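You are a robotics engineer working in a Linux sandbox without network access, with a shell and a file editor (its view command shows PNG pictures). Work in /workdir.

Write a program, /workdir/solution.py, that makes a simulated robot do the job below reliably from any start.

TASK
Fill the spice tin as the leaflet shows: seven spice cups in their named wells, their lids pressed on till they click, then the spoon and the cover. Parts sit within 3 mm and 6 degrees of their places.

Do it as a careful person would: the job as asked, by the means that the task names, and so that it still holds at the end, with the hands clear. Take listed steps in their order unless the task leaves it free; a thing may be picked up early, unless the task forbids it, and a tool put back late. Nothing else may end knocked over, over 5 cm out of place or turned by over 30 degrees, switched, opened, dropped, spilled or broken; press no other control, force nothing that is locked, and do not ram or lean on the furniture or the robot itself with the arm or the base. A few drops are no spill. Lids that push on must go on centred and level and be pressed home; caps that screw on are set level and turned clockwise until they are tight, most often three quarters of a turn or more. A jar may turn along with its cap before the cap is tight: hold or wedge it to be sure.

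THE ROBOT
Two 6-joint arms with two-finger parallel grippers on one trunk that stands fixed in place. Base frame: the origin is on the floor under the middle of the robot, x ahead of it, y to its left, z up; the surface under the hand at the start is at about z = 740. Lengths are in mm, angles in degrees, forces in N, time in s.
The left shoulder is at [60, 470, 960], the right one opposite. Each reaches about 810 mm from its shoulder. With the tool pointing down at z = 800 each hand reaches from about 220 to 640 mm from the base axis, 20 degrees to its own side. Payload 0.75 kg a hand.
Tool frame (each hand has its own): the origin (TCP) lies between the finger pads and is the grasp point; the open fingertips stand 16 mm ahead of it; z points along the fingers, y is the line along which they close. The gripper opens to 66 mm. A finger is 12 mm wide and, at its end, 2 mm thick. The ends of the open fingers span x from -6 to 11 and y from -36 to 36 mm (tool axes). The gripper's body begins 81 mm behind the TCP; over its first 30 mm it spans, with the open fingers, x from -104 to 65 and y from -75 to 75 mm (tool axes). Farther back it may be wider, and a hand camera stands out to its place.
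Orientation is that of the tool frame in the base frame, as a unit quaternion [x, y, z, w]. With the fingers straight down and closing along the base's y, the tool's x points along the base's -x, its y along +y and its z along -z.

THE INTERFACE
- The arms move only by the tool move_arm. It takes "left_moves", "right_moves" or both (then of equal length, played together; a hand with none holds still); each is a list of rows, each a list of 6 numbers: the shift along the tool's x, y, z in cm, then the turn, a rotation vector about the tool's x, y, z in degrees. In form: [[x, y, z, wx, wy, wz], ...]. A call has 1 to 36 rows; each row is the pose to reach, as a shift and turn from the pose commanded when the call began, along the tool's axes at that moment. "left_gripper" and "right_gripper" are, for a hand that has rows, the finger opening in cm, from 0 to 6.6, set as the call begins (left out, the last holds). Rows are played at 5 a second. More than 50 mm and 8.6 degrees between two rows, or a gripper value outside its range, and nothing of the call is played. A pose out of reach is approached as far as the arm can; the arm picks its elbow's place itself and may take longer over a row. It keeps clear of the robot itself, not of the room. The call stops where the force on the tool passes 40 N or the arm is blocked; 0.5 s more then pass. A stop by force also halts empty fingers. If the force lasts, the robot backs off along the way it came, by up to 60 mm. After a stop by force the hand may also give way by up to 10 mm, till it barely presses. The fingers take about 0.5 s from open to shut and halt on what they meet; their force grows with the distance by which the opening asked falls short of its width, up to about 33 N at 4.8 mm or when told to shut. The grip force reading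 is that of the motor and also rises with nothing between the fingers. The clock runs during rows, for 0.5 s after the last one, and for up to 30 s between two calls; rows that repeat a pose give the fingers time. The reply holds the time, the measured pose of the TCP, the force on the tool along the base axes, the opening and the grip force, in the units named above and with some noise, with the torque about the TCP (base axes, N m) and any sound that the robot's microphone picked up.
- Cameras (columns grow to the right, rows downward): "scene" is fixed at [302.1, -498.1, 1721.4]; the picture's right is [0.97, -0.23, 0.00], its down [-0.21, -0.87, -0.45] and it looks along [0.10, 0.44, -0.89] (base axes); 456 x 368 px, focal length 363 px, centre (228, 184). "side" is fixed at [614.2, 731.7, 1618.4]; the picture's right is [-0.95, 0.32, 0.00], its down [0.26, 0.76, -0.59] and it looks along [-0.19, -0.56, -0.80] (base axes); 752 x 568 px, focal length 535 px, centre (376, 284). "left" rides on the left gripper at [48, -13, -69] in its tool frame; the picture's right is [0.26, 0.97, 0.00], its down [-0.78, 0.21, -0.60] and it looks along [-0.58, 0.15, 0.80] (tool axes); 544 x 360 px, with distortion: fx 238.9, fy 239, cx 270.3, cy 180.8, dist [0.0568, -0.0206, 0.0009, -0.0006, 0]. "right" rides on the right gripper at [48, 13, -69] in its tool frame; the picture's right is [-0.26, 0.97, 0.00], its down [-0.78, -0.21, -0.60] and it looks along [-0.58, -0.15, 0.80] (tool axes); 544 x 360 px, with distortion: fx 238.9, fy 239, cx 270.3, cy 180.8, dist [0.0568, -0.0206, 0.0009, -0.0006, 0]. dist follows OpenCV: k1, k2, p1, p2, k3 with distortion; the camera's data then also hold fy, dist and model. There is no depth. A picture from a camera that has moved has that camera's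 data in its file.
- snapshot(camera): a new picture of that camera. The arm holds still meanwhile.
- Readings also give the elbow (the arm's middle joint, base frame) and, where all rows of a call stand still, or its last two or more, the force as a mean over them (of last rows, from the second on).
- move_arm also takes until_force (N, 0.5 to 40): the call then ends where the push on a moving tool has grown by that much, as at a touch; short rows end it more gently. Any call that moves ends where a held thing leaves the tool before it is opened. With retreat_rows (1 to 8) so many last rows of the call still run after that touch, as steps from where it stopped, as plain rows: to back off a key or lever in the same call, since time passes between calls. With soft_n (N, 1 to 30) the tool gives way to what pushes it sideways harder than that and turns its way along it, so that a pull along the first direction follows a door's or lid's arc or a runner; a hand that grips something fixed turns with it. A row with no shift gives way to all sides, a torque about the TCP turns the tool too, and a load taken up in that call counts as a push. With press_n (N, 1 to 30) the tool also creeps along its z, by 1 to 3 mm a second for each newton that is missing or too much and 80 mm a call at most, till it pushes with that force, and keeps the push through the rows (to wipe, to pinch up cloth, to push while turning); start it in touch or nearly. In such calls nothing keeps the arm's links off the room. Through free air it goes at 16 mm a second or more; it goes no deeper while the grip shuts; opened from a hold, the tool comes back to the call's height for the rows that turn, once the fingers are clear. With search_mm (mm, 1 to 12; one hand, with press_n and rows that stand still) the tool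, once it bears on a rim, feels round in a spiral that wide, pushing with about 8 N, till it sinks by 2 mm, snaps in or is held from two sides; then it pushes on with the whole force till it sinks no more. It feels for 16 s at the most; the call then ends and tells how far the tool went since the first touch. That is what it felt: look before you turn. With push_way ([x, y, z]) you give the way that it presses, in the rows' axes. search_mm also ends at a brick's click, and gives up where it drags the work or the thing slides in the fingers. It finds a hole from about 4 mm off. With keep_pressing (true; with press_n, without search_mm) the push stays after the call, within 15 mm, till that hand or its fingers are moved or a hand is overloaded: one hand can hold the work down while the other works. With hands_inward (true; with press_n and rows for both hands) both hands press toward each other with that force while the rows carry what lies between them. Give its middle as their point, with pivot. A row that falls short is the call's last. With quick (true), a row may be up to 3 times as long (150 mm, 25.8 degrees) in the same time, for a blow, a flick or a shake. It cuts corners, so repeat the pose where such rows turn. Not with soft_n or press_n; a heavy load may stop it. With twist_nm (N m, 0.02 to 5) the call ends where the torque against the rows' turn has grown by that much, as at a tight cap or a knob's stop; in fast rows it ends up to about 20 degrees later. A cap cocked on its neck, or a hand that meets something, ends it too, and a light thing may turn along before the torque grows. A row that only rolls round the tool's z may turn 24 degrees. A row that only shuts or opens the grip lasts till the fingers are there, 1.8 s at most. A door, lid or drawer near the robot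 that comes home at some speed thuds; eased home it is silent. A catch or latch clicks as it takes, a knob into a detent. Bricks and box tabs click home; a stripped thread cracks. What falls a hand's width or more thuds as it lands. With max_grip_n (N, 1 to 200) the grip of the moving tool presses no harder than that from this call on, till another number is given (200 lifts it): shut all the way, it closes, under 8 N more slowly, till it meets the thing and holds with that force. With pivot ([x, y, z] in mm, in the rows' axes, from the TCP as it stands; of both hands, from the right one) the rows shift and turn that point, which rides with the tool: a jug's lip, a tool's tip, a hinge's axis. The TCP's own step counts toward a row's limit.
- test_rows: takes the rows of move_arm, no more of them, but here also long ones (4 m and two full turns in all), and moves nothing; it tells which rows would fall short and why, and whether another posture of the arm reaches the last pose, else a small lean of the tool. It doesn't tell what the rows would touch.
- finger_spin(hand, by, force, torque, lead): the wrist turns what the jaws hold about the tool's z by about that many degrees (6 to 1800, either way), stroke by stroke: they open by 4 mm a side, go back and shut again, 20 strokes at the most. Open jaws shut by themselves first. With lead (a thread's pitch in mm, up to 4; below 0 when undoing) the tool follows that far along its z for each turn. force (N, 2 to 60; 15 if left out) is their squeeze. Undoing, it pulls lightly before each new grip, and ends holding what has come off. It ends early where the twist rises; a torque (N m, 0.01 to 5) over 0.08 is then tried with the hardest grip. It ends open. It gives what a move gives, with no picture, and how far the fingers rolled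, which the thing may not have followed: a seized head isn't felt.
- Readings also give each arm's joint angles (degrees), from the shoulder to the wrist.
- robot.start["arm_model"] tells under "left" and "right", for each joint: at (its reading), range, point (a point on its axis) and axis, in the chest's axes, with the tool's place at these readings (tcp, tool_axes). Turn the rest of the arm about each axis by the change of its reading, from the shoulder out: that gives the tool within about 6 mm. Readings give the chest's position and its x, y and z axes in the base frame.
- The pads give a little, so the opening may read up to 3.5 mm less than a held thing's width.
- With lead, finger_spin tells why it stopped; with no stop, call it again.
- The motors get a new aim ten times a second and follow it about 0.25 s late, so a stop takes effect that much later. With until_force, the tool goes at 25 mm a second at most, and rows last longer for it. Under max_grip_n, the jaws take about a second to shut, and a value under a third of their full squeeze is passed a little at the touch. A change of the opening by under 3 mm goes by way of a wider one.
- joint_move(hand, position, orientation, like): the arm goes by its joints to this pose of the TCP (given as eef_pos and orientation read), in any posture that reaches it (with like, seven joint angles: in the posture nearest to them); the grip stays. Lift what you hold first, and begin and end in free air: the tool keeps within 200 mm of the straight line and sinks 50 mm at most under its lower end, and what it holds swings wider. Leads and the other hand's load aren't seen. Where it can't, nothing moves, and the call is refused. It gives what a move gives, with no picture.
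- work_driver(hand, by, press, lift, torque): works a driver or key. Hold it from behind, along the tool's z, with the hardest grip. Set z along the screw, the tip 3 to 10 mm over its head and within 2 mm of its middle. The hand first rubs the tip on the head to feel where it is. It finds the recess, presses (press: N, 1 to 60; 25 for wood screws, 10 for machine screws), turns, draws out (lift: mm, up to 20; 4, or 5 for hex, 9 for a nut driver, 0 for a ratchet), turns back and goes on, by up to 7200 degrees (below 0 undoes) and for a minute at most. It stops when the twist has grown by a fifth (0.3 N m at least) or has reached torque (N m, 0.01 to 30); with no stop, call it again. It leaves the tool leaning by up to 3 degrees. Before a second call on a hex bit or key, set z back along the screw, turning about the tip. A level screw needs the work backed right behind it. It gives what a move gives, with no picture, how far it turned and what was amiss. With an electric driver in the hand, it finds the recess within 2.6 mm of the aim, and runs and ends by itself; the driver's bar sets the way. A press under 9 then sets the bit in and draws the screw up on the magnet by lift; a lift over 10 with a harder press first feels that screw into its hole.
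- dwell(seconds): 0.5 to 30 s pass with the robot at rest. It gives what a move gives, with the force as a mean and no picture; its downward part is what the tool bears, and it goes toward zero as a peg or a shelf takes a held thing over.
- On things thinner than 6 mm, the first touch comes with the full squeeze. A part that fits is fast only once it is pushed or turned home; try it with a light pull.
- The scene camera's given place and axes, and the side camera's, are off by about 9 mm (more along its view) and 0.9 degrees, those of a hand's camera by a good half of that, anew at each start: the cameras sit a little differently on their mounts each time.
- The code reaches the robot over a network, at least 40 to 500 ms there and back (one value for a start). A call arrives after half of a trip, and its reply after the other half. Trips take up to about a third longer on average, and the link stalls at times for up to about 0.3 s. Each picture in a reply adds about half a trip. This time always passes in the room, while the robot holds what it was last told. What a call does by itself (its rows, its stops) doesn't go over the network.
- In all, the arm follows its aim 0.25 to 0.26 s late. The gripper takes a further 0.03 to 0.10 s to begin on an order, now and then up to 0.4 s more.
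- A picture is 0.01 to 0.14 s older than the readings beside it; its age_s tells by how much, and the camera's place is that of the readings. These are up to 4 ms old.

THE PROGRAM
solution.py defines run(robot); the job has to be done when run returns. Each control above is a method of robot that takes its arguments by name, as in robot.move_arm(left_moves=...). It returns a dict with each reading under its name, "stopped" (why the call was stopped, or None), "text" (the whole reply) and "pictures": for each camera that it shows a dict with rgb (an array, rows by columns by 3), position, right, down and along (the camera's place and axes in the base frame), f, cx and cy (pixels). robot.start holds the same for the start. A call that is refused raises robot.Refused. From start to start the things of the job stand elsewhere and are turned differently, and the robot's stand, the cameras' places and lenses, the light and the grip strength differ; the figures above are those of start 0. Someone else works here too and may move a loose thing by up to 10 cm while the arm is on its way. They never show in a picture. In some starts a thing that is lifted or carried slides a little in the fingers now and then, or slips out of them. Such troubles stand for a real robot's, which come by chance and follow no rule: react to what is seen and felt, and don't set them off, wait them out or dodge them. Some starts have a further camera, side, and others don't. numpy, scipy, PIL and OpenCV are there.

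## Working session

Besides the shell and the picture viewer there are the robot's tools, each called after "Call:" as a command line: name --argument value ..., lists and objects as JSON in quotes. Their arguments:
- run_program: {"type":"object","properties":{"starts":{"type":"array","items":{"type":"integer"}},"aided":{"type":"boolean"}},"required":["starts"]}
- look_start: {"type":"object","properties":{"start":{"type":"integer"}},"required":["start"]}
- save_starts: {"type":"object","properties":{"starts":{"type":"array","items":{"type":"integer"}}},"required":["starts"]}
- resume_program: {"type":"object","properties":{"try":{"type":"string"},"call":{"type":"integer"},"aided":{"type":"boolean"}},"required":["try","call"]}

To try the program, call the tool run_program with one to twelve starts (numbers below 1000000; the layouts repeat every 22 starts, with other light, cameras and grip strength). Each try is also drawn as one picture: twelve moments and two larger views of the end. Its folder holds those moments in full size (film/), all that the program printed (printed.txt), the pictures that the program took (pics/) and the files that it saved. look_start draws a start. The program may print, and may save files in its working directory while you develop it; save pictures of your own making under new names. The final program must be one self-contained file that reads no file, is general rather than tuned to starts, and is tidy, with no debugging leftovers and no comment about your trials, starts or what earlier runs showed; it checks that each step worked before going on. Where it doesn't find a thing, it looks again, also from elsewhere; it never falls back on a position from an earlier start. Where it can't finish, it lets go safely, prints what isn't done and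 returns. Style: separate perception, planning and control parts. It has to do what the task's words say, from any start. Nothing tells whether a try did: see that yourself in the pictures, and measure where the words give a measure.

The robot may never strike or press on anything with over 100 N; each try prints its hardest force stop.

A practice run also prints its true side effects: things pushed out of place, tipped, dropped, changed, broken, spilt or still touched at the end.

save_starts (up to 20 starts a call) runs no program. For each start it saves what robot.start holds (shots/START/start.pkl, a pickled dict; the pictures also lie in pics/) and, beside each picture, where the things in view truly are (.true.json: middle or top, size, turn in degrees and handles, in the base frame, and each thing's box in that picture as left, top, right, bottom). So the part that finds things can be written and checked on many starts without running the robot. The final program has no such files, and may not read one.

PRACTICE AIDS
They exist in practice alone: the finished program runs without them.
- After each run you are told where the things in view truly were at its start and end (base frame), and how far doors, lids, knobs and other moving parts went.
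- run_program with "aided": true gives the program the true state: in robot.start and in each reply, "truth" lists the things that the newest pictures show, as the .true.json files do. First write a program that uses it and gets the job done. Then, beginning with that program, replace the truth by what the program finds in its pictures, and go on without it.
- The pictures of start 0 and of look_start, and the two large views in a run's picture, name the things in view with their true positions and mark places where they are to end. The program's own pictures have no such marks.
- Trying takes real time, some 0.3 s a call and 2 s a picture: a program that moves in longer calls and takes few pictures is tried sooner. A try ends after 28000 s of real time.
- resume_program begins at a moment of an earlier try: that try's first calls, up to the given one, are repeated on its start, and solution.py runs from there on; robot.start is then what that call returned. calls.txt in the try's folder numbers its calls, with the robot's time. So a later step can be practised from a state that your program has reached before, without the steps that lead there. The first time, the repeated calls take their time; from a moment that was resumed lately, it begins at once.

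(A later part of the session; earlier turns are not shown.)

```bash
cd /workdir && wc -l src/*.py dev/*.py && cat src/00_head.py src/10_kin.py src/15_shapes.py
```

```text
   15 src/00_head.py
  146 src/10_kin.py
   84 src/15_shapes.py
   75 src/20_view.py
  118 src/25_fit.py
  129 src/30_tin.py
   84 src/35_spot.py
  103 src/40_world.py
   90 src/50_paths.py
  205 src/55_plan.py
  108 src/60_arm.py
   18 dev/S.py
   63 dev/arm0.py
   70 dev/base.py
   34 dev/common.py
    9 dev/ed.py
   16 dev/fing.py
   55 dev/fit0.py
   31 dev/fit1.py
   31 dev/kin.py
    7 dev/recal.py
   24 dev/rz.py
    8 dev/t.py
   16 dev/t1.py
   18 dev/t10.py
    9 dev/t11.py
   21 dev/t12.py
   14 dev/t2.py
    8 dev/t3.py
   17 dev/t4.py
   27 dev/t5.py
   11 dev/t6.py
   23 dev/t7.py
   24 dev/t8.py
   17 dev/t9.py
   36 dev/x.py
 1764 total
"""Fills the spice tin as its leaflet shows: seven cups, their lids, the spoon, the cover.

Lengths are in mm and angles in radians, unless a name says otherwise. Heights of things are counted from the table.
"""
import copy
import itertools
from collections import namedtuple
from dataclasses import dataclass

import cv2
import numpy as np
from scipy.ndimage import gaussian_filter1d, maximum_filter
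from scipy.optimize import least_squares, linear_sum_assignment
from scipy.spatial.transform import Rotation


# ======================================================================================================================
# Geometry and the arm's kinematics
# ======================================================================================================================

HANDS = ("left", "right")
SIDE = {"left": 1.0, "right": -1.0}
UP = np.array([0.0, 0.0, 1.0])
DEG = np.pi / 180
TABLE = 740.0

UPPER_ARM, UPPER_ARM_BEND, FOREARM, HAND_LENGTH = 305.84, 11.22 * DEG, 300.0, 199.75
JOINT_LOW = np.array([-120, -70, 24, -150, 18, -171]) * DEG
JOINT_HIGH = np.array([120, 68, 168, 150, 122, 171]) * DEG
STIFFNESS = np.array([43.0, 265.0, 227.0, 10.4, 37.0, 10.4]) * 1000      # N mm per radian


def rot_y(a):
    c, s = np.cos(a), np.sin(a)
    return np.array([[c, 0, s], [0, 1, 0], [-s, 0, c]])


def rot_z(a):
    c, s = np.cos(a), np.sin(a)
    return np.array([[c, -s, 0], [s, c, 0], [0, 0, 1]])


def rot(vector):
    return cv2.Rodrigues(np.asarray(vector, float))[0]


def rot_vector(matrix):
    return Rotation.from_matrix(matrix).as_rotvec()


def wrap(angle, period=2 * np.pi):
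    return (angle + period / 2) % period - period / 2


def norm(v):
    return np.linalg.norm(v, axis=-1)


def unit(v):
    return v / np.maximum(norm(v), 1e-9)[..., None]


def bearing(v):
    return np.arctan2(v[1], v[0])


def heading(angle):
    return np.array([np.cos(angle), np.sin(angle), 0.0])


def ring(count):
    """Level unit vectors, evenly spread round a circle."""
    a = (np.arange(count) + 0.3) * 2 * np.pi / count
    return np.column_stack([np.cos(a), np.sin(a), np.zeros(count)])


def at_height(point, height):
    return np.array([point[0], point[1], TABLE + height])


class Pose:
    """A place p with axes R. `a @ b` chains two poses, and `a(points)` carries points out of a's frame."""

    def __init__(self, p=(0, 0, 0), R=np.eye(3)):
        self.p, self.R = np.asarray(p, float), R

    def __matmul__(self, other):
        return Pose(self.p + self.R @ other.p, self.R @ other.R)

    def __call__(self, points):
        return np.asarray(points, float) @ self.R.T + self.p

    def inverse(self):
        return Pose(-self.R.T @ self.p, self.R.T)

    def shifted(self, by):
        return Pose(self.p + by, self.R)

    def nudged(self, x):
        """The pose after a shift x[:3] and a turn x[3:], both in its own axes."""
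        return self @ Pose(x[:3], rot(x[3:]))

    def step_to(self, other):
        """The nudge that leads to the other pose."""
        return np.r_[self.R.T @ (other.p - self.p), rot_vector(self.R.T @ other.R)]


def shoulder(hand):
    return np.array([60.0, 470.0 * SIDE[hand], 960.0])


def tool_axes(head, lean):
    """The fingers close along a level line and lean by `lean` toward the bearing `head`, the camera's side."""
    along = np.sin(lean) * heading(head) - np.cos(lean) * UP
    back = np.cos(lean) * heading(head) + np.sin(lean) * UP
    return np.column_stack([back, np.cross(along, back), along])


def forward(hand, q):
    sign = -SIDE[hand]
    waist = rot_z(sign * q[0])
    forearm = waist @ rot_y(q[1] + q[2])
    tool = forearm @ rot_z(sign * q[3]) @ rot_y(q[4]) @ rot_z(sign * q[5])
    elbow = shoulder(hand) + waist @ rot_y(q[1] + UPPER_ARM_BEND)[:, 2] * UPPER_ARM
    return Pose(elbow + forearm[:, 2] * FOREARM + tool[:, 2] * HAND_LENGTH, tool)


def inverse(hand, pose):
    """The elbow-up joint angles for a tool pose. Beyond the reach the elbow comes out straight, below its limit."""
    sign = -SIDE[hand]
    wrist = pose.p - pose.R[:, 2] * HAND_LENGTH - shoulder(hand)
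    cos_bend = np.clip((wrist @ wrist - UPPER_ARM ** 2 - FOREARM ** 2) / (2 * UPPER_ARM * FOREARM), -1, 1)
    bend = np.arccos(cos_bend)
    lift = np.arctan2(norm(wrist[:2]), wrist[2]) - np.arctan2(FOREARM * np.sin(bend), UPPER_ARM + FOREARM * cos_bend)
    m = (rot_z(bearing(wrist)) @ rot_y(lift + bend)).T @ pose.R
    return np.array([sign * bearing(wrist), lift - UPPER_ARM_BEND, bend + UPPER_ARM_BEND,
                     sign * np.arctan2(m[1, 2], m[0, 2]), np.arccos(np.clip(m[2, 2], -1, 1)),
                     sign * np.arctan2(m[2, 1], -m[2, 0])])


def in_range(q):
    return bool(np.all(q > JOINT_LOW) and np.all(q < JOINT_HIGH))


def jacobian(hand, q, point=(0, 0, 0)):
    """How a point that rides with the tool moves with each joint."""
    return slopes(lambda angles: forward(hand, angles)(point), q)



def eased(steps):
    """Shares of a way, up to 1, that start and end gently and lie about 1 / steps apart at the most."""
    count = int(steps) + 1
    speed = np.minimum(np.minimum(np.arange(1, count + 3), np.arange(count + 2, 0, -1)), 3) if count > 1 else [1]
    return np.cumsum(speed) / np.sum(speed)


def slopes(function, x):
    """The Jacobian of a function, by small differences."""
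    here = function(x)
    return np.column_stack([(function(x + e * 1e-5) - here) / 1e-5 for e in np.eye(len(x))])


# ======================================================================================================================
# The shapes of the hand and of the parts
# ======================================================================================================================

def finger_slice(z):
    """Points round a finger's cross-section, in the tool frame, with y counted outward from its pad."""
    half_width, thickness = 6 + (16 - z) * 0.215, 2 + (16 - z) * 0.41
    return [[3 + k * half_width, y, z] for k in (-1, 0, 1) for y in (0, thickness)]


FINGER_ROOT = [[x, y, z] for x, y in ((-24, 0), (-24, 24), (24, 1), (30, 4), (30, 24)) for z in (-48, -60)]
FINGER_PARTS = (np.array(finger_slice(16) + finger_slice(-40)), np.array(finger_slice(-40) + FINGER_ROOT))
FINGER = np.array(sum((finger_slice(z) for z in (16, 12, 8, 4, 0, -5, -10, -18, -28, -40)), FINGER_ROOT))
HAND_BODY = np.array([[x, y, z] for x, z in ((-99, -96), (-108, -117), (-60, -113)) for y in (-21, 0, 21)]
                     + [[x, y, -81] for x in (-35, 0, 35) for y in (-75, -50, -25, 0, 25, 50, 75)]
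                     + [[65, y, z] for y in (-35, 0, 35) for z in (-60, -100)], float)


def finger_edges(opening):
    """The four straight edges that outline the open fingers in the hand's camera."""
    lines = [np.linspace(*ends, 26) + [0, opening / 2, 0]
             for ends in (([9.0, 3.1, 12], [14.85, 18.9, -20]), ([-3.4, 0.15, 8], [-15.35, 3.45, -25]))]
    return np.vstack([np.stack([line[:-1], line[1:]], axis=1) * [1, side, 1] for line in lines for side in (-1, 1)])


def hand_points(opening):
    finger = FINGER + [0, opening / 2, 0]
    return np.vstack([finger, finger * [1, -1, 1], HAND_BODY])


def circle(radius, height, centre=(0, 0, 0)):
    """The edge of a level circle, as pairs of points close together."""
    outward = ring(int(np.clip(radius * 1.5, 28, 150)))
    points = centre + outward * radius + UP * height
    return np.stack([points, points + 0.1 * np.cross(UP, outward)], axis=1)


def circles(rings, centre=(0, 0, 0)):
    return np.vstack([circle(radius, height, centre) for radius, height in rings])


def cylinder(radius, height):
    return np.vstack([ring(24) * radius, ring(24) * radius + UP * height])


# The wells in the leaflet's order, in the tin's frame, and the colours of their labels.
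WELLS = {"garam masala": np.zeros(3), "cardamom": 68 * heading(120 * DEG), "chilli": 68 * heading(60 * DEG),
         "turmeric": 68 * heading(0), "mace": 68 * heading(300 * DEG), "coriander": 68 * heading(240 * DEG),
         "mustard": 68 * heading(180 * DEG)}
LABEL_COLOURS = {"garam masala": (138, 86, 65), "cardamom": (95, 148, 74), "chilli": (211, 72, 60),
                 "turmeric": (244, 198, 73), "mace": (240, 137, 73), "coriander": (217, 186, 135),
                 "mustard": (68, 62, 58)}
WOOD_COLOUR = (192, 144, 95)
SOCKET = np.array([0.0, -89.0, 0.0])
LABEL_RADIUS, WELL_RADIUS, WELL_FLOOR, WELL_TOP = 25.6, 27.5, 4.0, 16.0
WELL_RINGS = ((WELL_RADIUS, WELL_TOP), (28.8, 17.8))
RIM_RINGS = ((108.7, 27.8), (110.9, 28.4))
SOCKET_RINGS = ((5.0, 38.7), (9.0, 40.0))

TIN_RADIUS, LID_SEAT = 116.0, 41.0

# How a part is held: the fingertips' height over its foot, how far behind the tips its middle lies, the openings to
# reach round it and to let it go, the squeeze (N), the openings that mean it is held, and its weight (N).
Grip = namedtuple("Grip", "tip depth wide loose squeeze held weight")

# A round part. `solids` are the (radius, height) of cylinders that enclose it, `rings` those of its plain edges.
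# Each of the `patches` (inner radius, outer radius, height, a, b) speaks against the part where the share a of it
# looks like the table, and for it at the share b. The spoon is found by its stand, and measured from the stand's foot.
Shape = namedtuple("Shape", "radius height solids rings patches grip")
CUP = Shape(26.5, 42, solids=((26.5, 42),), rings=((24, 42), (26.5, 42)),
            patches=((-1, 17, 38, 0.5, 0.1), (40, 50, 20, 0.1, 0.35)),
            grip=Grip(tip=26, depth=7, wide=66, loose=59, squeeze=24, held=(47, 55), weight=0.5))
LID = Shape(27, 23, solids=((27, 8), (7.5, 23)), rings=((5.4, 22.7),),
            patches=((-1, 4, 23, 0.6, 0.15), (10, 22, 15, 0.2, 0.65), (30, 38, 0, 0.3, 0.7)),
            grip=Grip(tip=8, depth=4.5, wide=34, loose=26, squeeze=26, held=(10.5, 15.5), weight=0.1))
SPOON = Shape(22, 62, solids=((11, 62),), rings=((22, 6),),
              patches=((13, 20, 6, 0.6, 0.2), (26, 32, 3, 0.3, 0.7)),
              grip=Grip(tip=40, depth=7, wide=38, loose=30, squeeze=20, held=(4, 23), weight=0.1))
STAND = SPOON._replace(height=25, solids=((22, 6), (11, 25)))
COVER = Shape(116, 94, solids=((116, 70), (13, 94)), rings=((95, 70), (115.8, 69.5), (10, 94)),
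              patches=((99, 112, 70, 0.7, 0.3),),
              grip=Grip(tip=74, depth=8, wide=50, loose=42, squeeze=200, held=(21, 29), weight=3.0))
```

```bash
cd /workdir && cat src/20_view.py src/25_fit.py src/30_tin.py
```

```text
# ======================================================================================================================
# Perception: pictures from the hand cameras
# ======================================================================================================================

MOUNT = {"left": Pose([47.9, -12.55, -69.57], rot(np.radians([-31.133, -23.982, 72.428]))),
         "right": Pose([47.63, 12.25, -69.61], rot(np.radians([-25.67, -33.345, 100.792])))}


class Calibration:
    """What an arm's readings leave out: an offset of each joint, and how the camera sits on its mount."""

    def __init__(self, hand, errors=np.zeros(12)):
        self.hand = hand
        self.set(errors)

    def set(self, errors):
        self.errors = np.array(errors)
        self.offset, self.mount = self.errors[:6], MOUNT[self.hand].nudged(self.errors[6:])

    def tool(self, q):
        return forward(self.hand, q + self.offset)

    def camera(self, q):
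        return self.tool(q) @ self.mount


def sample(image, pixels):
    """The image's values at an array of pixel places; zero outside it."""
    rows = pixels.reshape(len(pixels), -1, 2).astype(np.float32)
    return cv2.remap(image, rows, None, cv2.INTER_LINEAR).reshape(pixels.shape[:-1] + image.shape[2:])


class View:
    """One picture of a hand camera. `free` marks the pixels that the fingers leave uncovered."""

    def __init__(self, picture, calibration, opening):
        self.calibration, self.opening = calibration, opening
        self.image = picture["rgb"].astype(np.float32)
        self.focal = np.array([picture["f"], picture.get("fy", picture["f"])])
        self.centre = np.array([picture["cx"], picture["cy"]])
        self.distortion = picture.get("dist", np.zeros(5))
        axes = rot(rot_vector(np.column_stack([picture["right"], picture["down"], picture["along"]])))
        self.q = inverse(calibration.hand, Pose(picture["position"], axes) @ MOUNT[calibration.hand].inverse())
        self.refresh()

    def refresh(self):
        """Takes up the calibration as it now stands."""
        self.tool, self.camera = self.calibration.tool(self.q), self.calibration.camera(self.q)
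        self.free = np.zeros(self.image.shape[:2], np.float32)
        self.free[2:-2, 2:-2] = 1
        for side, part in itertools.product((-1, 1), FINGER_PARTS):
            self.free = self.without(self.tool((part + [0, self.opening / 2, 0]) * [1, side, 1]))

    def foreseen_from(self, tool):
        """A stand-in for the view from another pose of the tool: the same lens and fingers."""
        view = copy.copy(self)
        view.q = inverse(self.calibration.hand, tool) - self.calibration.offset
        view.tool, view.camera = tool, tool @ self.calibration.mount
        return view

    def without(self, corners):
        """The free pixels, less those that a convex body with these corners covers."""
        hull = cv2.convexHull(np.clip(self.project(corners), -20000, 20000).round().astype(np.int32))
        return cv2.polylines(cv2.fillConvexPoly(self.free.copy(), hull, 0), [hull], True, 0, 5)

    def project(self, points):
        seen = (points - self.camera.p) @ self.camera.R
        depth = np.maximum(seen[..., 2], 2)
        x, y = seen[..., 0] / depth, seen[..., 1] / depth
        k1, k2, p1, p2, k3 = self.distortion
        r2 = np.minimum(x * x + y * y, 2.2)
        gain = 1 + r2 * (k1 + r2 * (k2 + r2 * k3)) + 2 * np.clip(p1 * y + p2 * x, -0.1, 0.1)
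        return np.stack([x * gain + p2 * r2, y * gain + p1 * r2], axis=-1) * self.focal + self.centre


# ======================================================================================================================
# Perception: fitting a known shape to the edges in a picture
# ======================================================================================================================

Fit = namedtuple("Fit", "pose support seen information")


def tint(colours):
    """Colour coordinates that hardly change with the brightness of the light."""
    log = np.log(np.asarray(colours, np.float32) + 12)
    return np.stack([log[..., 0] - log[..., 1], log[..., 1] - log[..., 2], 0.35 * log.mean(-1)], axis=-1)


def colour_shares(image, colours):
    """For each of the colours, how surely each pixel shows it rather than another of them, or none."""
    tints = tint(image)
    odds = np.array([np.exp(-(norm(tints - tint(colour)) / 0.14) ** 2) for colour in colours])
    return odds / (odds.sum(0) + 0.002)


def disc_mean(image, radius, hole=-1):
    """The mean over a disc, or over a ring, round each pixel."""
    steps = np.arange(-int(radius), int(radius) + 1)
    distance = np.hypot(*np.meshgrid(steps, steps))
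    kernel = ((distance <= radius) & (distance > hole)).astype(np.float32)
    return cv2.filter2D(image.astype(np.float32), -1, kernel / kernel.sum())


def spread(level, height, tilt_degrees, turn_degrees=0.01):
    """How far a pose may be off, in each of its six ways."""
    return np.array([level, level, height, tilt_degrees * DEG, tilt_degrees * DEG, turn_degrees * DEG])


def nearest_edges(view, edges, free, scale, inside=None):
    """Seeks each expected edge along its normal. Gives the pixels found, the normals and a weight (-1: covered).

    With `inside`, the edge sought is where that colour ends.
    """
    pixels = view.project(edges)
    along, pixels = unit(pixels[:, 1] - pixels[:, 0]), pixels[:, 0]
    across = along[:, ::-1] * [-1, 1]
    reach = np.ceil(3 + 2.5 * scale)
    offsets = np.arange(-reach, reach + 0.1, 0.5)
    places = pixels[:, None] + across[:, None] * offsets[:, None]
    colours = sum(sample(view.image, places + k * along[:, None]) for k in (-1, 0, 1)) / 3
    if inside is None:
        slope = 2 * norm(gaussian_filter1d(colours, 1.1, axis=1, order=1))
    else:
        likeness = np.exp(-(norm(tint(colours) - tint(inside)[:, None]) / 0.16) ** 2)
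        slope = -150 * gaussian_filter1d(likeness, 2.0, axis=1, order=1)
    before, peak, after = slope[:, :-2], slope[:, 1:-1], slope[:, 2:]
    found = offsets[1:-1] + 0.25 * np.clip((before - after) / np.minimum(before - 2 * peak + after, -1e-6), -1, 1)
    strength = np.where((peak > before) & (peak >= after) & (peak > 3), peak, 0)
    best = np.arange(len(edges)), np.argmax(strength * np.exp(-(found / (2.8 * scale)) ** 2), axis=1)
    weight = np.where(sample(free, places).min(1) > 0.99, np.minimum(strength[best] / 15, 1), -1)
    return pixels + across * found[best][:, None], across, weight


def fit_edges(view, edges, guess, doubt, free=None, scales=(1.2, 0.8, 0.5, 0.4), inside=None):
    """The pose near `guess` at which a shape's edges lie on those of the picture. `doubt` is a spread.

    Also tells which share of the edges can be seen, and which share of those was found.
    """
    x, prior = np.zeros(6), np.diag(doubt ** -2.0)
    for scale in scales:
        pixels, across, weight = nearest_edges(view, guess.nudged(x)(edges), view.free if free is None else free,
                                               scale, inside)

        def misses(nudge):
            return np.sum((view.project(guess.nudged(nudge)(edges[:, 0])) - pixels) * across, axis=1)

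        J = slopes(misses, x)
        base = misses(x) - J @ x
        for _ in range(6):
            trust = np.maximum(weight, 0) / (1 + ((base + J @ x) / scale) ** 2) ** 2
            information = J.T @ (J * trust[:, None]) + prior
            x = -np.linalg.solve(information, J.T @ (trust * base))
    seen = weight >= 0
    found = (weight > 0) & (abs(base + J @ x) < 0.7)
    return Fit(guess.nudged(x), found.sum() / max(seen.sum(), 1), seen.mean(), information)


def plan_grid(centre, reach, cell):
    """Points of a square grid on the table, x along the first axis."""
    steps = np.arange(-round(reach / cell), round(reach / cell) + 1) * cell
    x, y = np.meshgrid(centre[0] + steps, centre[1] + steps, indexing="ij")
    return np.dstack([x, y, np.full_like(x, TABLE)])


def sight_line(points, eye, height):
    """Where the lines from the points to the eye pass a level."""
    return points + (eye - points) * (height - points[..., 2:]) / (eye[2] - points[..., 2:])


def hidden_by(points, eye, foot, radius, height):
    """Which points an upright cylinder hides from the eye."""
    start, run = (points - foot)[..., :2], (sight_line(points, eye, foot[2] + height) - points)[..., :2]
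    share = np.clip(-np.sum(start * run, -1) / np.maximum(np.sum(run * run, -1), 1e-9), 0, 1)
    return (points[..., 2] < foot[2] + height - 1) & (norm(start + run * share[..., None]) < radius)


def ring_map(view, grid, rings, free):
    """For each point of a plan grid, how plainly the picture has edges along these level circles round it (to 1)."""
    cell, total = grid[1, 0, 0] - grid[0, 0, 0], 0
    for radius, height in rings:
        pixels = view.project(grid + UP * height)
        plan = cv2.GaussianBlur(sample(view.image, pixels), (0, 0), 0.6)
        shown = cv2.erode(sample(free, pixels), np.ones((3, 3)))
        gx, gy = cv2.Sobel(plan, -1, 0, 1) / 8, cv2.Sobel(plan, -1, 1, 0) / 8
        gain = shown / (cv2.blur(np.sum(gx * gx + gy * gy, -1), (5, 5)) + 12)
        steps = np.arange(-int(radius / cell) - 3, int(radius / cell) + 4)
        x, y = np.meshgrid(steps, steps, indexing="ij")
        band, angle = np.exp(-(np.hypot(x, y) - radius / cell) ** 2), 2 * np.arctan2(y, x)
        for field, pattern in ((np.sum(gx * gx - gy * gy, -1), np.cos(angle)), (2 * np.sum(gx * gy, -1), np.sin(angle))):
            total = total + cv2.filter2D(field * gain, -1, band * pattern / band.sum(), borderType=cv2.BORDER_CONSTANT)
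    return total / len(rings)


# ======================================================================================================================
# Perception: the tin, and each arm's calibration by it
# ======================================================================================================================

def tin_edges(eye, filled):
    """The tin's edges that show from `eye` (in its frame), with cups in the wells named in `filled`."""
    parts = [circles(RIM_RINGS), circles(SOCKET_RINGS, SOCKET)]
    for name, well in WELLS.items():
        if name in filled:
            parts.append(circles(CUP.rings, well + UP * WELL_FLOOR)[::2])
        else:
            floor = circles(((LABEL_RADIUS, WELL_FLOOR), (WELL_RADIUS, WELL_FLOOR)), well)
            shows = norm((sight_line(floor[:, 0], eye, WELL_TOP) - well)[:, :2]) < WELL_RADIUS - 1
            parts += [floor[shows], circles(WELL_RINGS, well)]
    edges = np.vstack(parts)
    for name in filled:
        edges = edges[~hidden_by(edges[:, 0], eye, WELLS[name] + UP * WELL_FLOOR, CUP.radius + 1, CUP.height)]
    return edges


def spot_tin(view, around, reach, filled):
    """The tin's rough pose, from the pattern of its seven colours, and how well that pattern matches."""
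    cell, border = 3.0, 23
    grid, maps = plan_grid(around, reach + cell * border, cell), []
    for name, share in zip(WELLS, colour_shares(view.image, [*LABEL_COLOURS.values(), WOOD_COLOUR])):
        pixels = view.project(grid + UP * (42 if name in filled else 10))
        maps.append(disc_mean(sample((share - 0.25) * view.free, pixels), 24 / cell))
    size, best = len(grid) - 2 * border, (-np.inf, None)
    for turn in np.arange(0, 360, 5) * DEG:
        corners = border + np.round(np.array(list(WELLS.values())) @ rot_z(turn).T / cell).astype(int)
        total = sum(m[i:i + size, j:j + size] for m, (i, j, _) in zip(maps, corners))
        if total.max() > best[0]:
            i, j = np.unravel_index(total.argmax(), total.shape)
            best = total.max(), Pose(grid[i + border, j + border], rot_z(turn))
    return best[1], best[0]


def fit_labels(view, guess, doubt, filled):
    """Betters a rough pose of the tin by the outlines of the labels in its empty wells."""
    eye, edges, colours = guess.inverse()(view.camera.p), [], []
    for name in set(WELLS) - set(filled):
        well = WELLS[name]
        label, brim = circle(LABEL_RADIUS - 0.5, WELL_FLOOR, well), circle(WELL_RADIUS - 0.5, WELL_TOP, well)
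        edges.append(np.vstack([label[norm((sight_line(label[:, 0], eye, WELL_TOP) - well)[:, :2]) < WELL_RADIUS],
                                brim[norm((sight_line(brim[:, 0], eye, WELL_FLOOR) - well)[:, :2]) < LABEL_RADIUS]]))
        pixels = view.project(guess(well + 17 * ring(40) + UP * WELL_FLOOR))
        shown = sample(view.image, pixels)[sample(view.free, pixels) > 0.99]
        colours += [np.median(shown, axis=0) if len(shown) else LABEL_COLOURS[name]] * len(edges[-1])
    if not colours:
        return guess
    return fit_edges(view, np.vstack(edges), guess, doubt, scales=(4, 2.5, 1.5, 1), inside=np.array(colours)).pose


def fit_tin(view, guess, doubt, filled=(), **options):
    return fit_edges(view, tin_edges(guess.inverse()(view.camera.p), filled), guess, doubt, **options)


def find_tin(view, around, reach, doubt, filled=()):
    """Seeks the tin within `reach` of a point. Gives its fit, or None."""
    guess, match = spot_tin(view, around, reach, filled)
    if match < 0.6:
        return None
    for _ in range(2):
        guess = fit_labels(view, guess, doubt, filled)
    fit = fit_tin(view, guess, doubt, filled, scales=(3, 2, 1.2, 0.8, 0.5, 0.4)[0 if filled else 2:])
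    return fit if fit.support > 0.45 and fit.seen > 0.3 else None


CALIBRATION_DOUBT = np.r_[np.array([0.001, 0.5, 0.5, 3, 3, 3]) * DEG, [5] * 3, [0.5 * DEG] * 3]
POSTURE_NOISE = spread(0.25, 0.25, 0.06, 0.06)


def whitener(fit):
    """The matrix that scales a miss of the fitted pose to units of its uncertainty."""
    return np.linalg.cholesky(np.linalg.inv(np.linalg.inv(fit.information) + np.diag(POSTURE_NOISE ** 2))).T


def fit_fingers(views):
    """Finds the tool by its fingers, which alone stay sharp in the mean of several views."""
    mean = copy.copy(views[-1])
    mean.image = np.mean([view.image for view in views], axis=0)
    mean.refresh()
    return mean, fit_edges(mean, finger_edges(mean.opening), mean.tool, spread(3, 3, 0.7, 0.7),
                           free=np.ones_like(mean.free), scales=(5, 2.5, 1, 0.5))


def calibrate(calibration, sightings):
    """Finds the errors that make all (view, fit) pairs show one level tin on the table, and the fingers in place.

    Gives the tin's pose and how many of the pairs agree with it. The waist's offset can't be told and stays zero.
    """
    shown = [(view.q, view.camera.inverse() @ fit.pose, whitener(fit)) for view, fit in sightings]
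    last = sightings[-1][1].pose
    guess = Pose(at_height(last.p, 0), rot_z(bearing(last.R[:, 0])))
    doubt = np.r_[CALIBRATION_DOUBT, spread(100, 0.3, 0.01, 20)]

    def misses(x, fingers):
        trial, tin = Calibration(calibration.hand, (x * doubt)[:12]), guess.nudged((x * doubt)[12:])
        return np.concatenate([weight @ tin.step_to(trial.camera(q) @ pose) for q, pose, weight in shown]
                              + [weight @ Pose().step_to(trial.mount @ pose) for pose, weight in fingers] + [x])

    def solve(x, loss, fingers=()):
        result = least_squares(misses, x, loss=loss, f_scale=2.5, x_scale="jac", max_nfev=50, args=(fingers,))
        calibration.set((result.x * doubt)[:12])
        return result

    best = solve(solve(np.zeros(18), "soft_l1").x, "cauchy")
    mean, fit = fit_fingers([view for view, _ in sightings])
    if fit.support > 0.8:
        best = solve(best.x, "cauchy", [(mean.camera.inverse() @ fit.pose, whitener(fit))])
    return guess.nudged((best.x * doubt)[12:]), int(np.sum(norm(best.fun[:6 * len(shown)].reshape(-1, 6)) < 8))


def match_waists(calibrations, tins):
    """Sets both waists' offsets so that the arms agree on the tin's pose, and gives that pose."""
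    def turned(hand, angle):
        return Pose(shoulder(hand), rot_z(angle)) @ Pose(-shoulder(hand)) @ tins[hand]

    def misses(angles):
        step = turned("left", angles[0]).step_to(turned("right", angles[1]))
        return np.r_[step[:2] / 2, step[5] / (0.5 * DEG), angles / (1.5 * DEG)]

    result = least_squares(misses, np.zeros(2))
    angles = result.x if norm(result.fun) < 4.5 else np.zeros(2)      # otherwise the tin was moved in between
    for hand, angle in zip(HANDS, angles):
        calibrations[hand].set(calibrations[hand].errors + np.eye(12)[0] * -SIDE[hand] * angle)
    return turned("left", angles[0])
```

```bash
cd /workdir && cat src/35_spot.py src/40_world.py
```

```text
# ======================================================================================================================
# Perception: the loose parts
# ======================================================================================================================

SPICE_TINTS = {"garam masala": (0.41, 0.30, 1.65), "cardamom": (-0.08, 0.53, 1.76), "chilli": (0.90, 0.19, 1.68),
               "turmeric": (0.18, 0.85, 1.81), "mace": (0.52, 0.62, 1.74), "coriander": (0.20, 0.44, 1.82),
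               "mustard": (0.17, 0.04, 1.57), "black salt": (0.14, -0.01, 1.9), "poppy seed": (0.01, 0.07, 1.93)}

Spot = namedtuple("Spot", "score point")


def tint_at(views, points):
    """The typical tint at the points, over the views that show them."""
    shown = [sample(v.image, v.project(points))[plain_sight(v, points, v.free, 1.3)] for v in views]
    return np.median(tint(np.vstack(shown)), axis=0) if sum(map(len, shown)) else np.zeros(3)


def plain_sight(view, points, free, slant=0.9):
    """Which points a view shows uncovered and from well above."""
    rays = view.camera.p - points
    return (sample(free, view.project(points)) > 0.99) & (norm(rays[..., :2]) < slant * rays[..., 2])


def bare_table(view, table_tint):
    """How much each pixel looks like the table, from 0 to 1. Sheen may pale the table part of the way to grey."""
    paler = -unit(table_tint[:2])
    change = tint(cv2.GaussianBlur(view.image, (0, 0), 0.7))[..., :2] - table_tint[:2]
    off = np.maximum(change @ paler, abs(change @ [paler[1], -paler[0]]))
    return np.clip((0.2 - off) / 0.06, 0, 1).astype(np.float32)


def spot(view, shape, table_tint, around, reach, least=0.2):
    """The places within `reach` of a point where the view seems to show this shape standing on the table."""
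    cell = np.clip(norm(view.camera.p - at_height(around, shape.rings[0][1])) / 260, 0.6, 1.3)
    grid, bare = plan_grid(around, reach + shape.radius + 25, cell), bare_table(view, table_tint) * view.free
    score = ring_map(view, grid, shape.rings, view.free)
    for inner, outer, height, against, in_favour in shape.patches:
        pixels = view.project(grid + UP * height)
        seen, share = (disc_mean(sample(image, pixels), outer / cell, inner / cell) for image in (view.free, bare))
        score = score * np.clip((share / np.maximum(seen, 0.01) - against) / (in_favour - against), 0, 1)
    rays = view.camera.p - grid
    score *= (norm((grid - around)[..., :2]) < reach) & (norm(rays[..., :2]) < 1.1 * rays[..., 2])
    peaks = (score > least) & (score == maximum_filter(score, int(12 / cell)))
    return sorted(map(Spot, score[peaks], grid[peaks]), key=lambda s: -s.score)


def spot_in_all(views, shape, table_tints):
    """The places that the views agree on, the surest first."""
    seen = [spot(v, shape, table_tints[v.calibration.hand], v.camera.p, v.camera.p[2] - TABLE) for v in views]
    rated, kept = [], []
    for candidate in itertools.chain(*seen):
        outline = candidate.point + circles(shape.rings)[:, 0]
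        votes = [max([s.score for s in spots if norm(s.point - candidate.point) < 9], default=0) for spots in seen]
        voters = sum(vote > 0 or plain_sight(v, outline, v.free).mean() > 0.9 for v, vote in zip(views, votes))
        rated.append(Spot((sum(votes) + 0.3 * candidate.score) / (voters + 0.8), candidate.point))
    for candidate in sorted(rated, key=lambda s: -s.score):
        if all(norm(candidate.point - other.point) > 1.7 * shape.radius for other in kept):
            kept.append(candidate)
    return kept


def spice_tint(views, foot):
    return tint_at(views, foot + np.vstack([ring(20) * r for r in (5, 10, 14)]) + UP * 38)


def fit_part(view, shape, foot, reach, rises=(0,), doubt=spread(2, 2, 0.01), free=None):
    """Fits an upright part whose foot is within `reach` of a point, and higher by about one of the `rises`."""
    free = view.free if free is None else free
    size = max(radius for radius, _ in shape.rings)
    grid = plan_grid(foot, reach + size + 4, 0.5 + size / 200) + UP * (foot[2] - TABLE)
    scores = np.array([ring_map(view, grid + UP * rise, shape.rings, free) for rise in rises])
    k, i, j = np.unravel_index(np.argmax(np.where(norm(grid - foot) <= reach, scores, -9)), scores.shape)
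    return fit_edges(view, circles(shape.rings), Pose(grid[i, j] + UP * rises[k]), doubt, free, (1.5, 1, 0.6, 0.4))


def bowl_bearing(view, foot):
    """The way that the spoon's bowl is widest, from a view straight down on it and its wooden stand."""
    grid = plan_grid(foot, 14, 0.4) + UP * 49
    wood = tint_at([view], foot + ring(40) * 19.5 + UP * 6)
    steel = norm((tint(sample(view.image, view.project(grid))) - wood)[..., :2]) > 0.25
    points = grid[steel & (norm((grid - foot)[..., :2]) < 13)][:, :2]
    return bearing(np.linalg.eigh(np.cov(points.T))[1][:, 1]) if len(points) > 200 else None


# ======================================================================================================================
# Perception: what stands where
# ======================================================================================================================

@dataclass(eq=False)
class Thing:
    name: str
    shape: Shape
    foot: np.ndarray
    tint: np.ndarray = None       # of a cup's spice
    bowl: float = None            # the bearing of the spoon's width

    def __str__(self):
        return self.name + " cup" if self.shape is CUP else self.name


class World:
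    """The table as last seen, and how far the tin is filled."""

    def __init__(self):
        self.tin = None
        self.tin_seen_by = None       # the hand that has measured the tin's pose
        self.things = []              # those that stand on the table
        self.filled, self.lidded = [], []
        self.has_spoon = self.has_cover = False
        self.table_tints = {}
        self.table = None             # its outline
        self.leaflet = None           # the x of its lower edge and the y of its ends

    def all_of(self, shape):
        return [thing for thing in self.things if thing.shape is shape]

    def named(self, name):
        return next((thing for thing in self.things if thing.name == name), None)

    def missing(self):
        names = [name for name in [*WELLS, "spoon", "cover"] if not self.named(name)]
        return names + ["lid"] * (len(WELLS) - len(self.all_of(LID)))

    def undone(self):
        return (["the %s cup is not in its well" % name for name in WELLS if name not in self.filled]
                + ["the %s cup has no lid on" % name for name in WELLS if name not in self.lidded]
                + ["the spoon is not in its socket"] * (not self.has_spoon)
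                + ["the cover is not on"] * (not self.has_cover))

    def from_edge(self, point):
        return cv2.pointPolygonTest(self.table, (float(point[0]), float(point[1])), True)

    def room_at(self, point, but=None):
        """The distance from a point to the nearest thing on the table."""
        return min([norm((point - self.tin.p)[:2]) - TIN_RADIUS]
                   + [norm((point - t.foot)[:2]) - t.shape.radius for t in self.things if t is not but])

    def solids(self):
        """Upright cylinders (x, y, radius, top) that enclose all that is on the table."""
        stacks = [(thing.foot, thing.shape.solids) for thing in self.things]
        stacks += [(self.tin.p, ((TIN_RADIUS, 21),)), (self.tin(SOCKET), ((11, 74) if self.has_spoon else (9, 40),))]
        stacks += [(self.tin(WELLS[name] + UP * WELL_FLOOR), CUP.solids) for name in self.filled]
        stacks += [(self.tin(WELLS[name] + UP * LID_SEAT), LID.solids) for name in self.lidded]
        return np.array([[*foot[:2], radius, foot[2] + height] for foot, solids in stacks for radius, height in solids])

    def take_stock(self, views):
        """Finds the table, the parts and the leaflet in a set of views."""
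        grid = plan_grid(self.tin.p, 800, 8.0)
        seen = np.array([plain_sight(v, grid, v.free, 1.3) for v in views])
        bare = np.array([sample(bare_table(v, self.table_tints[v.calibration.hand]), v.project(grid)) for v in views])
        share = np.sum(bare * seen, 0) / np.maximum(seen.sum(0), 1)
        self.table = cv2.convexHull(grid[largest_patch(share > 0.5)][:, :2].astype(np.float32))

        self.things = []
        for name, shape, count in (("cover", COVER, 1), ("other", CUP, 12), ("spoon", SPOON, 1), ("lid", LID, 7)):
            for score, foot in spot_in_all(views, shape, self.table_tints):
                if (score > 0.5 and len(self.all_of(shape)) < count and self.from_edge(foot) > 0
                        and self.room_at(foot) > shape.radius - 12):
                    self.things.append(Thing(name, shape, foot, spice_tint(views, foot)))
        cups, names = self.all_of(CUP), list(SPICE_TINTS)
        unlike = np.reshape([[norm(cup.tint - SPICE_TINTS[name]) for name in names] for cup in cups], (-1, len(names)))
        for i, j in zip(*linear_sum_assignment(np.minimum(unlike, 0.4) ** 2)):
            if unlike[i, j] < min(0.4, unlike[i].min() + 0.1):
                cups[i].name = names[j]

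        offset = grid - self.tin.p
        paper = grid[largest_patch(seen.any(0) & (share < 0.2) & (offset[..., 0] > TIN_RADIUS)
                                   & (offset[..., 0] < 300) & (abs(offset[..., 1]) < 400))]
        if len(paper) < 60:
            paper = self.tin.p + np.array([[150, -250, 0], [150, 250, 0]])
        front = paper[paper[:, 0] < paper[:, 0].min() + 70]
        self.leaflet = front[:, 0].min() - 4, front[:, 1].min() - 4, front[:, 1].max() + 4

    def could_be(self, thing, foot, views):
        """Whether a part of the thing's shape, seen at this place, is that very thing."""
        if thing.shape is CUP:
            seen = spice_tint(views, foot)
            return (norm((foot - self.tin.p)[:2]) > TIN_RADIUS
                    and min(self.all_of(CUP), key=lambda cup: norm(cup.tint - seen)) is thing)
        return self.from_edge(foot) > -10 and self.room_at(foot, but=thing) > thing.shape.radius - 20


def largest_patch(mask):
    _, labels = cv2.connectedComponents(cv2.morphologyEx(mask.astype(np.uint8), cv2.MORPH_OPEN, np.ones((3, 3))))
    return labels == 1 + np.argmax(np.bincount(labels.ravel(), minlength=2)[1:])
```

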